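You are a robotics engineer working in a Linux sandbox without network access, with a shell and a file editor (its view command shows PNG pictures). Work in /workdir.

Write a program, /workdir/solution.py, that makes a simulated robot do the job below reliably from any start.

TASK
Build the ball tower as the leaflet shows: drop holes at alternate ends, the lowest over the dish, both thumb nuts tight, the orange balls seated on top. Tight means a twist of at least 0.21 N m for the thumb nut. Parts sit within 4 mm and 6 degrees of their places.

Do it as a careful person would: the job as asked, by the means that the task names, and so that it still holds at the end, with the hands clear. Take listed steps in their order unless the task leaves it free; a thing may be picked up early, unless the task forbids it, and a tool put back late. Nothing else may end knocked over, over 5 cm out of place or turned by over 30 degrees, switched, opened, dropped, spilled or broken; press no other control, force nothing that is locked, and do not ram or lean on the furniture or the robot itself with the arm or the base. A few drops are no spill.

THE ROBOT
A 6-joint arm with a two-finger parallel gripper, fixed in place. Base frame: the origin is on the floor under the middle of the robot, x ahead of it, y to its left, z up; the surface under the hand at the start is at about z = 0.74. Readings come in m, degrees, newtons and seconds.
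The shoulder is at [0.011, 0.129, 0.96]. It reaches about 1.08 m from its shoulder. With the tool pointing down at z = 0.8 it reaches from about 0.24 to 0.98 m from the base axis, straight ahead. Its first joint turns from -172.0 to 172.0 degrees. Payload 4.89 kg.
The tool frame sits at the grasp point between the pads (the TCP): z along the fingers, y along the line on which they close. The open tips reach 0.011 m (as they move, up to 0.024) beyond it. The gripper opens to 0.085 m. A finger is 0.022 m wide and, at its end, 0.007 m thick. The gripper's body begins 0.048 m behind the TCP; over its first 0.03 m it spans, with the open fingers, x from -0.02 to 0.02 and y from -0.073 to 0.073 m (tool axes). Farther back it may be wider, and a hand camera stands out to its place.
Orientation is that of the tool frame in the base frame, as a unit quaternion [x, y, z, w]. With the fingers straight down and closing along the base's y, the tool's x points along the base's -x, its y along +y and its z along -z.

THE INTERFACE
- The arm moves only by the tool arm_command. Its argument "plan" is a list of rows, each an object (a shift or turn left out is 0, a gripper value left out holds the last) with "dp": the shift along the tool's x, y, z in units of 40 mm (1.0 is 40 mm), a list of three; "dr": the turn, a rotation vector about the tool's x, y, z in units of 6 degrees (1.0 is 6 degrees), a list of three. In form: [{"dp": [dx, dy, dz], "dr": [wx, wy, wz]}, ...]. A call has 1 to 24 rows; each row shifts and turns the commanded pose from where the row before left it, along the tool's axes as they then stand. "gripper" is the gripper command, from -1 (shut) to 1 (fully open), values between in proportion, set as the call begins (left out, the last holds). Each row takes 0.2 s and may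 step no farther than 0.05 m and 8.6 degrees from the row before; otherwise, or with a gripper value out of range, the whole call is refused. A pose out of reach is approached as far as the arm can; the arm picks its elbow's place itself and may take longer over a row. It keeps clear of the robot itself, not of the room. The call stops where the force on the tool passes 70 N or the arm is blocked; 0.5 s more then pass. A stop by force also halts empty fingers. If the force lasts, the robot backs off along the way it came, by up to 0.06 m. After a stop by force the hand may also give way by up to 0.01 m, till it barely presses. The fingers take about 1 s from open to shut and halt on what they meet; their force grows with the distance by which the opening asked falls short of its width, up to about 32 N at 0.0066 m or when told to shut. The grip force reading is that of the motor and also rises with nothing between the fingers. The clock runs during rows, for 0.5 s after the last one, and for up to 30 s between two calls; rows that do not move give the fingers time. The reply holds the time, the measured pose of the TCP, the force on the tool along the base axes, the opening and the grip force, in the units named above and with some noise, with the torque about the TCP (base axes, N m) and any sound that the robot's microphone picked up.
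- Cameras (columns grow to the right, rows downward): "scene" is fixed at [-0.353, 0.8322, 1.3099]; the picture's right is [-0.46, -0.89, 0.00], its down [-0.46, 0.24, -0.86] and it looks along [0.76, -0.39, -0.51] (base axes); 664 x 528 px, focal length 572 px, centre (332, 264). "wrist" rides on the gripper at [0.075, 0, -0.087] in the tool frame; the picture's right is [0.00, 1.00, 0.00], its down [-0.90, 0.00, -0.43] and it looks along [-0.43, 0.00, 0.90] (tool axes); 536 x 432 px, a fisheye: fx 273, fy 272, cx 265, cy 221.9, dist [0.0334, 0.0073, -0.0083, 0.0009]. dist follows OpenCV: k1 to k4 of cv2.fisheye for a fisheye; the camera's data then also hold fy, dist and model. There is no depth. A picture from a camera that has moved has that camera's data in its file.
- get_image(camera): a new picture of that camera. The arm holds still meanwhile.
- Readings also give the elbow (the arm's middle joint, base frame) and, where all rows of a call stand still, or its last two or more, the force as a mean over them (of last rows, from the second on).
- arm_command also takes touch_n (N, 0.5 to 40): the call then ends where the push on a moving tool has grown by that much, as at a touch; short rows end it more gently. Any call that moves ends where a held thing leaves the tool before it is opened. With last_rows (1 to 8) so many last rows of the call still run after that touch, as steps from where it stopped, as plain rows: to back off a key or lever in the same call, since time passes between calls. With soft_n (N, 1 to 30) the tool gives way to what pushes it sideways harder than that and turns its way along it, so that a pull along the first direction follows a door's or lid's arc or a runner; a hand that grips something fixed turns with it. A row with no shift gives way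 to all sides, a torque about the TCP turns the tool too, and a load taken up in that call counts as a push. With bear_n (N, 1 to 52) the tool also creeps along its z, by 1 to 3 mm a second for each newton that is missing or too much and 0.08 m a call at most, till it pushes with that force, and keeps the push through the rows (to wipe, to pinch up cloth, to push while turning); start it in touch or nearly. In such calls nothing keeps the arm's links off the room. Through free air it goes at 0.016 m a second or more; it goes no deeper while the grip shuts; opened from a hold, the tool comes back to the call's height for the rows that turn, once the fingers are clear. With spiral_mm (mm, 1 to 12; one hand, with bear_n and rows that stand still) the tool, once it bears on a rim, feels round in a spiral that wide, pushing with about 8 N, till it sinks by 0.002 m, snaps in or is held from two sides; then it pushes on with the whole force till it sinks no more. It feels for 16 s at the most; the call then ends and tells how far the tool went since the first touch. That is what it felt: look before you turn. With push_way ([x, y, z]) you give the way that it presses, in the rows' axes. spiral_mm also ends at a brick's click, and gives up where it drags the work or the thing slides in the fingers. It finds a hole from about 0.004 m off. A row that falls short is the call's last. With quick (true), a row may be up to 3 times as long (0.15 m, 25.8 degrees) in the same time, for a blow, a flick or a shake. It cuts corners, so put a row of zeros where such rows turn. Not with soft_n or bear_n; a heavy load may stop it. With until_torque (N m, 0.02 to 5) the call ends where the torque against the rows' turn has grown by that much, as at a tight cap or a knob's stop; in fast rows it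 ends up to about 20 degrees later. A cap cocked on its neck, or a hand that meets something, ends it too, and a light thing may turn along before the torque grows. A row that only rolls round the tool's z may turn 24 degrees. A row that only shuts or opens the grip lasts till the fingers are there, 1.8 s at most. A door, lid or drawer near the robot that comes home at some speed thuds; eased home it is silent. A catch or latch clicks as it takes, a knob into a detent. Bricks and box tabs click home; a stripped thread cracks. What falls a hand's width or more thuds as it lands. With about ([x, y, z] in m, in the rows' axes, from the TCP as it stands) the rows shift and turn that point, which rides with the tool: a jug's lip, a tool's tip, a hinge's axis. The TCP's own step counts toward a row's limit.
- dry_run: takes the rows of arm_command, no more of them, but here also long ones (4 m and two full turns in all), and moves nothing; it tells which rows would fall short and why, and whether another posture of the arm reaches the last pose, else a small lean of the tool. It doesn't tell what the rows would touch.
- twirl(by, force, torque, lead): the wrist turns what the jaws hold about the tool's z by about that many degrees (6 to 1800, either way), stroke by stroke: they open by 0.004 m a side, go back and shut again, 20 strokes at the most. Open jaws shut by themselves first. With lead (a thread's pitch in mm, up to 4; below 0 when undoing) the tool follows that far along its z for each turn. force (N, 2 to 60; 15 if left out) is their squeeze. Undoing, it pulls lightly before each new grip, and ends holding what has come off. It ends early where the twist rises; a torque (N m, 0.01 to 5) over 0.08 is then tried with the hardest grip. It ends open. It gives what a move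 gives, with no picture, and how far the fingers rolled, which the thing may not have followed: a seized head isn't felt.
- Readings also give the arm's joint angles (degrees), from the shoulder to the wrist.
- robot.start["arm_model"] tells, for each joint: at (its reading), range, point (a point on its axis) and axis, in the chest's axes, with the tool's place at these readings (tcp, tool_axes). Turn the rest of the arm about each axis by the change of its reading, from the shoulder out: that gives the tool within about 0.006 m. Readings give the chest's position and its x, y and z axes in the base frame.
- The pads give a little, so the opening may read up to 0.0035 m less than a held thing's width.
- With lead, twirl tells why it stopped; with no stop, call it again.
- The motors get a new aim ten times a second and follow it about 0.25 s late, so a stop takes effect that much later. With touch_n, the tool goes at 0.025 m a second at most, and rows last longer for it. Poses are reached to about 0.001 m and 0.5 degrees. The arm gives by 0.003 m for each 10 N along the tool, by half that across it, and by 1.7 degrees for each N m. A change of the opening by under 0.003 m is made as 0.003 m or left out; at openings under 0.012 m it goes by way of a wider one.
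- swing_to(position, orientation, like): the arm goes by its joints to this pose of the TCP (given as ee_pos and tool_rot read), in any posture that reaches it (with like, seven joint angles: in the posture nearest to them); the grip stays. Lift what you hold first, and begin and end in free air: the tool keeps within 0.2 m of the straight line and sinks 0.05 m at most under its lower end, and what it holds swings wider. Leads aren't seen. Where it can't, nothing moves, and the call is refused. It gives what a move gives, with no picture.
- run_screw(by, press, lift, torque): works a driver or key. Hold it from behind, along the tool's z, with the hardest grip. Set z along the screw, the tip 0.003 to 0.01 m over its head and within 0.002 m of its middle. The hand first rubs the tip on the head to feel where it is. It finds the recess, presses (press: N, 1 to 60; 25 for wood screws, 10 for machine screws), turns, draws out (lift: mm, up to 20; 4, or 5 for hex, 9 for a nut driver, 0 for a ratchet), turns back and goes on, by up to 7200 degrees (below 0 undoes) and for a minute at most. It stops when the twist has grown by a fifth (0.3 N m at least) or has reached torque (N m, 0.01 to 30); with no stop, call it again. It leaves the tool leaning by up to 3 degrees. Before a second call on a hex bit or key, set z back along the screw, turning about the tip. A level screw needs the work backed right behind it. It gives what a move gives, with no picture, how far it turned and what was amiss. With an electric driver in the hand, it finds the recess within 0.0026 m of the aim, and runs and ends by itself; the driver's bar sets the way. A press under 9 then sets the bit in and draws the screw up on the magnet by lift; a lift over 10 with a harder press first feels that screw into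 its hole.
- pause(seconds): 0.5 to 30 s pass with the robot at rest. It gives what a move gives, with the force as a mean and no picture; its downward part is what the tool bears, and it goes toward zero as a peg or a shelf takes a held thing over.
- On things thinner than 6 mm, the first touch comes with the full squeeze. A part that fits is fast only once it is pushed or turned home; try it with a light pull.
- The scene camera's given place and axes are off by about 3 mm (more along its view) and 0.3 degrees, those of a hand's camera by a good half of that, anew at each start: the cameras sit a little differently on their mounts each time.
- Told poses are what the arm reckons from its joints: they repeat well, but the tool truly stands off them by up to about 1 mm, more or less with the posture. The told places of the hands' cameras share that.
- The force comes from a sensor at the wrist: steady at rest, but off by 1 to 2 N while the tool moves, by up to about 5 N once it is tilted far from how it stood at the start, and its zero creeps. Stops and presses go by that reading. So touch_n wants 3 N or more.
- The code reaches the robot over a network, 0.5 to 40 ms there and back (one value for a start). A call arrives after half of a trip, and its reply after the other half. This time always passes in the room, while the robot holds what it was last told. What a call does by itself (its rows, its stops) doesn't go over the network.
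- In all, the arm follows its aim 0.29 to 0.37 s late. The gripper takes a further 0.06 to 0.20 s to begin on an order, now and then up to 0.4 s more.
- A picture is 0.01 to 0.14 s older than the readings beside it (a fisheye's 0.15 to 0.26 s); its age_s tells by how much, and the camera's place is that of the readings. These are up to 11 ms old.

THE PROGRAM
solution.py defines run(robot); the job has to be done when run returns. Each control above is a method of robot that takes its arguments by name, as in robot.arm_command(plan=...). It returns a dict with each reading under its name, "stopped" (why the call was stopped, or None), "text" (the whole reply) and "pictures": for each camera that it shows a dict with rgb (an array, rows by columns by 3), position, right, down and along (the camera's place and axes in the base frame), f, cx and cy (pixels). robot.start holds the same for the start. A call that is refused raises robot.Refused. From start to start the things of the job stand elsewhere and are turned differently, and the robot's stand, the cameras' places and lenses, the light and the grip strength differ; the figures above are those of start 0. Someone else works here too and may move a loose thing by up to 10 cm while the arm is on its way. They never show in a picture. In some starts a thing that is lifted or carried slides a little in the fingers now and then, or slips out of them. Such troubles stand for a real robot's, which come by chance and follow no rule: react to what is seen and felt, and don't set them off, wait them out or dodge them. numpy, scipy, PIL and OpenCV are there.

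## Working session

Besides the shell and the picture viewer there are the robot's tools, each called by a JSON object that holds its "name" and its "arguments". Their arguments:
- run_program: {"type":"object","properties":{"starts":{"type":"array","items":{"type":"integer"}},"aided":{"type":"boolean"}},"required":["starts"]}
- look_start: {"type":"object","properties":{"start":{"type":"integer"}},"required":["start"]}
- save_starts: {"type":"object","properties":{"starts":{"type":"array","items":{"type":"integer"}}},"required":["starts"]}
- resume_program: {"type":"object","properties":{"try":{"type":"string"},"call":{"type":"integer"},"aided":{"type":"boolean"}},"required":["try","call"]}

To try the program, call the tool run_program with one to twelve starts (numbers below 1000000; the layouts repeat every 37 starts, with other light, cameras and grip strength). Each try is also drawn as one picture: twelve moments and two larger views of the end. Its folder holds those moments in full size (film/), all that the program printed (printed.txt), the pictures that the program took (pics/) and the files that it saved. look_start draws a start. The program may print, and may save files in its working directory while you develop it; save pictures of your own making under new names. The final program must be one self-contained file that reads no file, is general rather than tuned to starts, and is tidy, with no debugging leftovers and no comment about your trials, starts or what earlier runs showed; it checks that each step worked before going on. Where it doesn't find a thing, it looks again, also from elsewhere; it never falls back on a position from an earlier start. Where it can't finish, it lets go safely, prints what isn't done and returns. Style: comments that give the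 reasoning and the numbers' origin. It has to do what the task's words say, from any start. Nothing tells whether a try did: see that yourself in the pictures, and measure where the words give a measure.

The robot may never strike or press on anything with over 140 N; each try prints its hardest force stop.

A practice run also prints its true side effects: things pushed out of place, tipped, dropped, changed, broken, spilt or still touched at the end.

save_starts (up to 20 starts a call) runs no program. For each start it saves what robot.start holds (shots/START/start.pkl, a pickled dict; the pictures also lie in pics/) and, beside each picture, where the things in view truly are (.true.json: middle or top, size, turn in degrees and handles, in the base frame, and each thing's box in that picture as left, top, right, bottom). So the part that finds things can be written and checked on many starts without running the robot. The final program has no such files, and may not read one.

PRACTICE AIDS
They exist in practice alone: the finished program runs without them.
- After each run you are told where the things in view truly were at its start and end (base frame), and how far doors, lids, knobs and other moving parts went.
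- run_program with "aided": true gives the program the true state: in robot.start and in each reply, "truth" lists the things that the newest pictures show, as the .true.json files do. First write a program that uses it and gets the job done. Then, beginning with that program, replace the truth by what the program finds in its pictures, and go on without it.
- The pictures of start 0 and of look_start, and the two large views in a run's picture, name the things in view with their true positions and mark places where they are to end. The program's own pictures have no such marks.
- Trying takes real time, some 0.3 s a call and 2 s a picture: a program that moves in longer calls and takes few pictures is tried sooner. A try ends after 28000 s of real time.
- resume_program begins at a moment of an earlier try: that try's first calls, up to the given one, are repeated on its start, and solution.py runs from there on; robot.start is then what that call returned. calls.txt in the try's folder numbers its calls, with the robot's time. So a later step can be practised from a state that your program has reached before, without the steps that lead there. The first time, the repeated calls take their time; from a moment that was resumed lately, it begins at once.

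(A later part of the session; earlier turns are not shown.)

View /workdir/runs/074_start214/film.png

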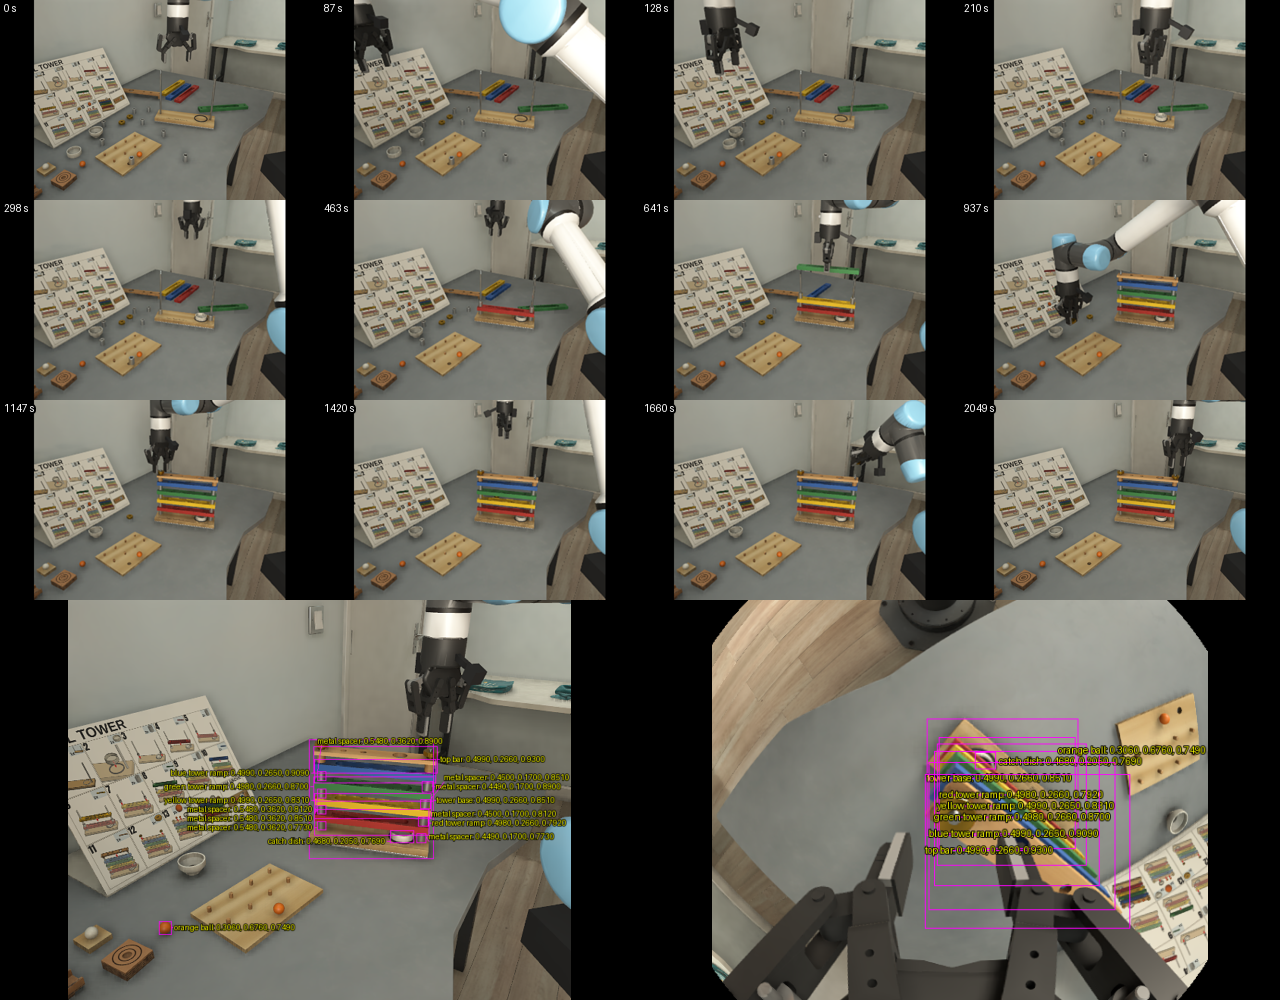

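```bash
cd /workdir && wc -l src/* && cat final.sh build.sh
```

```text
   118 src/a_head.py
   272 src/b_arm.py
   534 src/c_vision.py
   309 src/d_find.py
   304 src/e_bench.py
   378 src/f_work.py
   420 src/g_build.py
    12 src/z_run.py
  2347 total
#!/bin/bash
# the finished program: the sources without the say() lines
cd /workdir; cat src/[a-z]_*.py | grep -v '^ *say(self' > solution.py; python3 -m py_compile solution.py; grep -n 'say(' solution.py; wc -l solution.py
#!/bin/bash
# usage: build.sh tail.py  -> solution.py = src/*.py + tail
cd /workdir; cat src/[a-y]_*.py > bt.py; cat bt.py "$@" > solution.py; python3 -m py_compile solution.py
```

```bash
cd /workdir && cat src/f_work.py
```

```text
# --------------------------------------------------------------------------------------
# Looking, travelling, picking up and putting down
# --------------------------------------------------------------------------------------

class Worker:
    """The arm, its camera and what is known of the bench."""

    def __init__(self, robot):
        self.robot, self.arm = robot, Arm(robot)
        self.kin, self.bench = self.arm.kin, Bench(self.arm.kin)
        self.mount = Mount(robot.start["pictures"]["wrist"], self.arm.p, self.arm.frame)
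        self.held = self.grip = None        # the part in the fingers, in the tool's frame, and how

    def look(self):
        picture = self.robot.get_image(camera="wrist")["pictures"]["wrist"]
        return View(picture, self.arm.p, self.arm.gap, self.mount, self.bench)

    def bulk(self, gap=None):
        """Balls that cover what the hand holds, and the hand while it goes from its opening to this one."""
        change = 0 if gap is None else gap - self.arm.gap
        gaps = self.arm.gap + np.linspace(0, change, int(abs(change) / 0.02 + 1.9))
        balls = [ball for opening in gaps for ball in hand_balls(opening)]
        if self.held and self.held.kind in ROUND:
            radius, height = ROUND[self.held.kind]
            balls.append([*self.held.centre, np.hypot(radius, height / 2)])
        elif self.held:
            balls += [[*self.held.at(x, 0, self.held.height / 2), 0.021] for x in np.linspace(-0.108, 0.108, 11)]
        return np.array(balls)

    def check_hold(self):
        """The pads give by up to 3.5 mm; fingers that are closer than that hold nothing."""
        if self.held and self.arm.gap < max(self.grip.width - 0.0045, self.grip.width / 2):
            name, self.held = self.held.name, None
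            say(self, 'LOST at', self.arm.p, end=' ')
            raise Mishap("the %s is not in the fingers" % name)

    def move(self, point, frame=None, **options):
        """In a straight line. False if it ended at a touch."""
        arrived = self.arm.line(point, frame, **options)
        if self.held and not arrived:
            self.arm.wait(2)
        self.check_hold()
        return arrived

    def follow(self, path, **options):
        """Along a path in free air. False if the arm could not reach its end."""
        arrived, why = self.arm.through(path, **options), self.arm.stopped
        if why:
            self.arm.wait(2)
            self.check_hold()
            raise Mishap("the arm was " + why)
        return arrived

    def carry_low(self, point, frame):
        """Carries the held part just above the things on the table, to a pose or to a roomy place near it.

        Should it slip out there, it lands gently. A round one would roll on, so it is carried slowly.
        """
        arm, bench = self.arm, self.bench
        balls, solids, ends = self.bulk(), bench.solids(), np.array([arm.q, self.kin.joints(point, frame)[0]])
        middle, length = frame @ self.held.centre, frame @ self.held.frame[:, 0] * (self.held.kind in BOXES)
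        spots = np.vstack([bench.table_spots - middle, arm.p]) * [1, 1, 0] + arm.p[2] * UP
        under = spots + middle + np.linspace(-0.11, 0.11, 5)[:, None, None] * length
        costs = (np.linalg.norm((spots - point)[:, :2], axis=1) + 0.2 * np.linalg.norm(spots - arm.p, axis=1)
                 + 2 * np.maximum(0, 0.04 - bench.margin(under, solids).min(0))
                 + 3 * np.maximum(0, 0.08 - bench.margin(under, [bench.base.solid()]).min(0)))
        goals = [point] * int(point[2] < TRAVEL - 0.15)
        while len(goals) < 25 and costs.min() < costs[-1] - 0.02:
            goals.append(spots[np.argmin(costs)])
            costs[:-1][np.linalg.norm(spots[:-1] - goals[-1], axis=1) < 0.035] = np.inf
        for goal in goals:
            for path in level_paths(self.kin, arm.p, arm.frame, goal, frame):
                # The clutter's height is not known for sure, so the way does not lead over it.
                points, frames = self.kin.pose(path)
                centres = points[:, None] + np.einsum("nij,mj->nmi", frames, balls[:, :3])
                room = np.min(bench.room(centres) - balls[:, 3] + np.maximum(0, centres[..., 2] - TABLE - 0.1), 1)
                if (room.min() >= min(0, room[0]) and is_clear(self.kin, path, balls, solids, ends)
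                        and route(self.kin, path[-1], ends[1], balls, solids)):
                    say(self, 'low', round(1000 * np.linalg.norm(goal - arm.p)), round(1000 * np.hypot(*(goal - point)[:2])), end=' ')
                    return self.follow(path, step=0.012 if self.held.kind in ROUND else 0.03)

    def travel(self, point, frame, gap=None, still=3):
        """To a pose by a clear way. False if there is none."""
        arm, goal = self.arm, self.kin.joints(point, frame)[0]
        if np.isnan(goal[0]):
            return False
        if self.held and arm.p[2] < TRAVEL - 0.15:
            self.carry_low(point, frame)
        stops = route(self.kin, arm.q, goal, self.bulk(gap), self.bench.solids())
        arrived = bool(stops) and all(
            self.follow(joint_line(arm.q, q), still=still * (q is goal), gap=gap)
            for q in stops if q is goal or min(np.abs(q - other).max() for other in (goal, arm.q)) > 1)
        self.check_hold()
        return arrived

    def go(self, point, frame, **options):
        if not self.travel(point, frame, **options):
            raise Mishap("there is no clear way to %s" % np.round(point, 2))

    def view_from(self, point, frame):
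        """A list with the picture from this pose, or an empty one if the hand cannot get there."""
        gap = None if self.held else OPEN
        roomy = np.min(clearance(self.kin, self.kin.joints(point, frame), self.bulk(gap), self.bench.solids())) > 0.012
        if not (roomy and self.travel(point, frame, gap=gap)):
            return []
        view = self.look()
        return [view.without(self.held.carried(view.tcp, view.frame).solid()) if self.held else view]

    def view_over(self, radius, azimuth):
        return self.view_from(self.kin.at(radius, azimuth, TRAVEL), hand_frame(azimuth + 180))

    def sweep(self, rings):
        """Pictures from above, on arcs round the robot that face where the scene camera is aimed."""
        scene = self.robot.start["pictures"]["scene"]
        aim = scene["position"] + scene["along"] * (0.85 - scene["position"][2]) / scene["along"][2]
        middle = self.kin.polar(aim)[1]
        return [view for radius, azimuths in rings for azimuth in middle + np.array(azimuths)
                for view in self.view_over(radius, azimuth)]

    def views_about(self, part, distances, tips=(0,)):
        """Pictures of a part from its four sides, each from the first of these distances that will do.
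        To get near a part that is far off, the hand is tipped to point outward."""
        outward, views = self.kin.polar(part.centre)[1], []
        in_the_way = [self.bench.base.stack_solid()] * (part.kind != "base")
        for azimuth in sorted(part.yaw + np.arange(4) * 90, key=lambda azimuth: wrap(azimuth - 180 - outward)):
            frames = [turn(-tip * heading(outward + 90)) @ hand_frame(azimuth) for tip in tips]
            poses = [(part.centre - frame @ [0.02, 0, distance], frame) for distance in distances for frame in frames]
            tries = (self.view_from(point, frame) for point, frame in poses
                     if len(in_sight(part.centre[None], point + frame @ self.mount.place, in_the_way)))
            views += next(filter(None, tries), [])
        return views

    def views_of_base(self):
        return self.views_about(self.bench.base, (0.274, 0.3))

    def views_round(self, point):
        """Three pictures of the table about a point."""
        radius, azimuth = self.kin.polar(point)
        radius = np.clip(radius, 0.42, 0.8)
        places = [(radius, azimuth - 4 / radius), (radius - 0.1, azimuth), (radius, azimuth + 4 / radius)]
        return [view for place in places for view in self.view_over(*place)]

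    def survey(self):
        """Finds the kit, and on the way how the camera really sits on the hand."""
        bench = self.bench
        self.move([*self.arm.p[:2], TRAVEL])
        views = []
        for rings in SWEEPS:
            views += self.sweep(rings)
            # Till the mount is known, two views do not agree, so each thing is fitted in one.
            large = find({"leaflet": 2, "base": 1, "board": 1, "ramp": 4, "bar": 1}, views, [], agreeing=1)
            if {"base", "leaflet"} <= {part.kind for part in large}:
                break
        if not any(part.kind == "base" for part in large):
            raise Failed("the tower's base is nowhere to be seen")
        bench.base = Tower(next(part for part in large if part.kind == "base"))
        bench.things = [part for part in large if part.kind != "base"]
        rolled = self.views_of_base()
        calibrate([(part, steepest(views, part.centre, 4) + steepest(rolled, part.centre, 4))
                   for part in large if part.kind != "leaflet"], self.mount)
        views += rolled
        bench.base = fit(bench.base, steepest(views, bench.base.centre, 4))
        bench.things = find({**KIT, "base": 0, "leaflet": 2, "board": 1}, views, [bench.base])
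        bench.note_clutter(views)

    def find_base(self):
        """Looks for the base where it was, else about that place, else all over the bench. Gives the pictures."""
        bench = self.bench
        views = self.views_of_base()
        for look_further in (lambda: [], lambda: self.views_round(bench.base.origin), lambda: self.sweep(SWEEPS[0])):
            views += look_further()
            tower = find_tower(bench.base, views) if views else None
            say(self, 'tower', tower and (tower.match, (tower.origin - bench.base.origin) * 1000), end=' ')
            if tower and tower.match > 0.5:
                bench.base = tower
                return views
        raise Failed("the tower's base is nowhere to be seen")

    def inspect(self, guess):
        """The fallen part that this is taken for, as it shows from close by; None if it is no such part."""
        if any(np.linalg.norm(guess.centre - other.centre) < 0.02 and guess.match < other.match + 0.15
               for other in self.bench.false_finds if other.kind == guess.kind):
            return None
        views = self.views_about(guess, (0.08, 0.13, 0.2, 0.3)[guess.kind in BOXES:], (0, 15, 30, 45))
        if not views:
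            return None
        part = identify(guess, views)
        if part.match < 0.5 and (guess.rolled or part.rolled):
            part = fit_streak(guess if guess.rolled else part, views)
        say(self, 'inspect', guess.name, guess.centre * 1000, round(guess.tilt), guess.match, len(views), '->', part and (part.centre * 1000, round(part.tilt), round(part.match, 2)))
        # White things and balls show their outlines the least well.
        least = 0.2 if part.rolled else 0.31 if part.kind in ("dish", "funnel", "ball") else 0.4
        # What lies where the clutter was from the start is most likely part of that. So it has to
        # match well, and it gets only this one chance.
        room = self.bench.room(guess.centre)
        sound = part.match > (0.55 if room < 0.003 else least)
        if room < (0.003 if sound else 0.012):
            self.bench.false_finds.append(guess)
        return part if sound else None

    def review(self, views):
        """Forgets the parts that these pictures show to be gone, and looks for all that are missing."""
        bench, base = self.bench, self.bench.base
        past_tower = views
        for solid in [base.stack_solid()] + [part.solid() for part in base.parts()[-2:] if part.kind == "spacer"]:
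            past_tower = [view.without(solid) for view in past_tower]
        for part in list(bench.things):
            seen_in = [view for view in steepest(past_tower, part.centre) if unit(view.eye - part.centre)[2] > 0.85]
            if part.kind in KIT and len(seen_in) == 3 and refit(part, seen_in).match < 0.35:
                say(self, 'gone', part.name, refit(part, seen_in).match)
                bench.things.remove(part)
        # What is not on the table may have fallen onto the base or onto another part.
        for on_top, kind in itertools.product((False, True), KIT if views else ()):
            known = bench.things + base.parts() + [base]
            missing = KIT[kind] - sum(part.kind == kind for part in known)
            if missing > 0 and (kind in ROUND or not on_top):
                flat = [part for part in known if on_top and part.kind in KIT and part.kind in BOXES and not part.lying]
                finds = find({kind: missing + 2}, views if on_top else past_tower, known, supports=flat, fallen=True)
                # One on a rod is not loose, and what lies amid the clutter is most likely part of that.
                finds = [part for part in finds if min(rod.distance(part.centre) for rod in base.solids()[:2]) > 0]
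                finds.sort(key=lambda part: bench.room(part.centre) < 0.006)
                say(self, 'missing', kind, missing, [(p.centre * 1000, round(p.tilt), round(p.match, 2), round(bench.room(p.centre) * 1000)) for p in finds])
                bench.things += itertools.islice(filter(None, map(self.inspect, finds)), missing)

    def loose(self, name):
        """The loose parts of this name; if none is known, the bench is searched."""
        for rings in [None] + SWEEPS:
            if rings:
                self.review(self.sweep(rings))
            parts = [part for part in self.bench.things if part.name == name]
            if parts:
                return parts
        raise Failed("no %s is to be seen" % name)

    def fit_held(self, view, just_taken=False, caught=False):
        """Measures how the part sits in the fingers now: it may have slid down, or swung about the pads."""
        rest = self.held.carried(view.tcp, view.frame)
        pads, closing, up = view.tcp + 0.015 * view.frame[:, 2], view.frame[:, 1], way_up(view.frame)
        axes = np.array([np.cross(closing, up), closing, up])

        # A small part that was taken upright hangs in balance, so it only swings when it is pushed.
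        small = rest.kind in ROUND
        swings = caught or not small or self.grip.part.lying

        def fitted(guess, across, down):
            turns = [[1.0], [3.0 if swings else 0.5], [0.5]] * axes
            return fit(guess, [view], block_diag([[across], [0.001], [down]] * axes, turns), pivot=pads)

        # One picture does not tell how far off a small part is. Just taken, it may sit a little beside
        # where it was thought to; any more than that, and any later change, is a slide.
        best = fitted(rest, 0.002, 0.0001)
        if not (small and just_taken and best.match > 0.6 and np.linalg.norm(best.centre - rest.centre) < 0.0018):
            best = fitted(rest, *((0.0001, 0.004) if small else (0.005, 0.0015)))
        if just_taken and not small and best.match < 0.68:
            # Its sides match as well if it was pushed along its length while the hand came down.
            for shift in np.linspace(-0.1, 0.1, 26):
                other = fitted(rest.moved(np.append(shift * rest.frame[:, 0], 0 * UP)), 0.005, 0.0015)
                best = other if other.match > best.match + 0.08 else best
        if best.match < 0.6:
            # A part that was gripped askew may also have turned square to the pads.
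            face = rest.frame[:, 2 if small else 1 + np.argmin(np.abs(closing @ rest.frame)[1:])]
            skew = np.degrees(np.arcsin(face @ closing)) * unit(np.cross(closing, face))
            squares = (0, 1) if 3 < np.linalg.norm(skew) < 45 else (0,)
            angles = (0, 6, -6, 13, -13, 21, -21) + (29, -29, 37, -37) * caught if swings else (0,)
            for square, sink, swung in itertools.product(squares, (0, 0.004, 0.008, 0.013, -0.006, -0.013), angles):
                guess = rest.moved(np.append(-sink * up, swung * closing + square * skew), pads)
                other = fitted(guess, 0.0005 if small else 0.005, 0.003)
                best = other if other.match > best.match + 0.08 else best
        say(self, 'held', best.match, (best.centre - rest.centre) @ view.frame * 1000, turn_between(rest.frame, best.frame) @ self.held.frame.T, end=' ')
        self.held = best.in_tool(view.tcp, view.frame)
        return best

    def take(self, part, grip):
        """Picks a part up and lifts it clear of the table."""
        arm, up = self.arm, way_up(grip.frame)
        self.bench.failed_grips.append(grip)        # till it has proved good
        self.go(grip.point + HOVER * up, grip.frame, gap=grip.opening)
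        views = [self.look()]
        seen = refit(grip.part, views)
        if part.rolled and seen.match < 0.5:
            # Seen aslant, a lying spacer has no gleam, only a faint outline.
            seen = fit(grip.part, views)
        self.bench.things.remove(part)
        say(self, 'take', part.name, round(part.tilt), np.degrees(np.arcsin(grip.frame[2, :2])).round(), seen.match, (seen.centre - part.centre)[:2] * 1000, end=' ')
        if seen.match < (0.2 if part.rolled else 0.3 if part.lying else 0.4):
            raise Mishap("the %s is not where it was" % part.name)
        point, frame = hand_pose(grip.held, seen)
        if not self.move(point, frame, step=0.005, touch_n=7) and arm.p[2] > point[2] + 0.002:
            raise Mishap("the fingers came down on something beside the %s" % part.name)
        # Asked for 10 mm less than the width, the fingers press with their full force.
        arm.wait(4, gap=max(0, grip.width - 0.01))
        self.grip, self.held = grip, seen.in_tool(arm.p, arm.frame)
        self.held.origin[1] -= self.held.at(grip.spot)[1]
        say(self, 'gap', arm.gap * 1000, arm.reply['grasp_force'], end=' ')
        self.move(point + HOVER * np.append(up[:2], 1), step=0.012, still=3)
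        self.bench.failed_grips.pop()
        self.fit_held(self.look(), just_taken=True)

    def let_go(self, rise):
        self.held = None
        self.arm.wait(4, gap=self.grip.opening)
        self.move(self.arm.p + rise * way_up(self.arm.frame), step=0.015, still=3)

    def touch_down(self, point, frame):
        """Brings the held part down on the table, which it should meet with the hand at this pose."""
        arm, bench = self.arm, self.bench
        self.go(point + HOVER * way_up(frame), frame)
        self.move(point + 0.015 * UP, frame, step=0.008, touch_n=7)
        self.move(point - 0.006 * UP, frame, step=0.004, touch_n=4)
        say(self, 'put', (arm.p[2] - point[2]) * 1000)
        if arm.p[2] > point[2] + 0.009:
            bench.table_spots = bench.table_spots[np.hypot(*(bench.table_spots - point).T[:2]) > 0.06]
            raise Mishap("something is in the way of putting the %s down" % self.held.name)

    def put_down(self, spots):
        """Puts the held part on the table, at one of these spots."""
        spot, _ = self.bench.best_pose(self.held, spots, self.grip.opening, HOVER)
        self.touch_down(*hand_pose(self.held, spot))
        self.let_go(HOVER)
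        if spot.lying:
            # It may have rolled on, and a long part has tipped over.
            spot = spot.kind in ROUND and self.inspect(spot) or self.review(self.views_round(spot.centre))
        if spot:
            self.bench.things.append(spot)

    def turn_over(self, part, spots):
        """Turns a long part that lies on its back end over end, onto one of these spots. False if there is no room."""
        arm, bench = self.arm, self.bench

        def troubles(held, gap):
            return [bench.trouble(points[::7], frames[::7], gap, HOVER, bench.solids(but=part)).max()
                    for points, frames in (swing(held, spot) for spot in spots)]

        grip = choose_grip(bench, part, end_grips(part), lambda held, gap: min(troubles(held, gap), default=np.inf))
        if grip:
            self.take(part, grip)
            spot = spots[np.argmin(troubles(self.held, grip.opening))]
            points, frames = swing(self.held, spot)
            self.touch_down(points[0], frames[0])
            arm.follow(points[1:] + np.linspace(1, 0, len(points) - 1)[:, None] * (arm.p - points[0]), frames[1:])
            say(self, 'swung', arm.stopped, arm.force, arm.gap * 1000, end=' ')
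            self.move(arm.p - 0.035 * UP, step=0.004, touch_n=7)
            say(self, (arm.p[2] - points[-1, 2]) * 1000)
            self.let_go(HOVER)
            self.review(self.views_round(spot.centre))
        return grip is not None

    def spots_for(self, part, tilt, count, grip_for):
        """Up to so many spots at which a part can be put down at this tilt, and be taken on from there."""
        def can_turn_on(spot):
            grips = [grip for grip in round_grips(spot, max(0, tilt - 90)) if grip.cost < 0.5]
            return choose_grip(self.bench, part, grips, lambda held, gap: 0)

        free = itertools.islice(self.bench.free_spots(part, tilt), 60)
        spots = itertools.islice((spot for spot in free if tilt or grip_for(spot)), count)
        return [way for spot in spots for way in turned_ways(spot)
                if part.kind in BOXES or not tilt or can_turn_on(way)]

    def bring_near(self, parts, grip_for):
        """Stands one of these parts on a spot where grip_for finds a grip for it, or gets it a step nearer to that."""
        bench = self.bench
        for step, count, part in itertools.product(range(2), (4, 16), parts):
            for tilts in next_tilts(part)[step:step + 1]:
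                each = count * (4 if part.kind in BOXES else 1) // len(tilts)
                spots = [spot for tilt in tilts for spot in self.spots_for(part, tilt, each, grip_for)]
                if part.kind in BOXES and abs(part.tilt) > 135 and not step:
                    if self.turn_over(part, spots):
                        return
                elif spots:
                    grip = choose_grip(bench, part, loose_grips(part, tilts[0]),
                                       lambda held, gap: bench.best_pose(held, spots, gap, HOVER, but=part)[1])
                    if grip:
                        self.take(part, grip)
                        self.put_down(spots)
                        return
        raise Failed("the %s lies where the hand cannot get at it" % parts[0].name)
```

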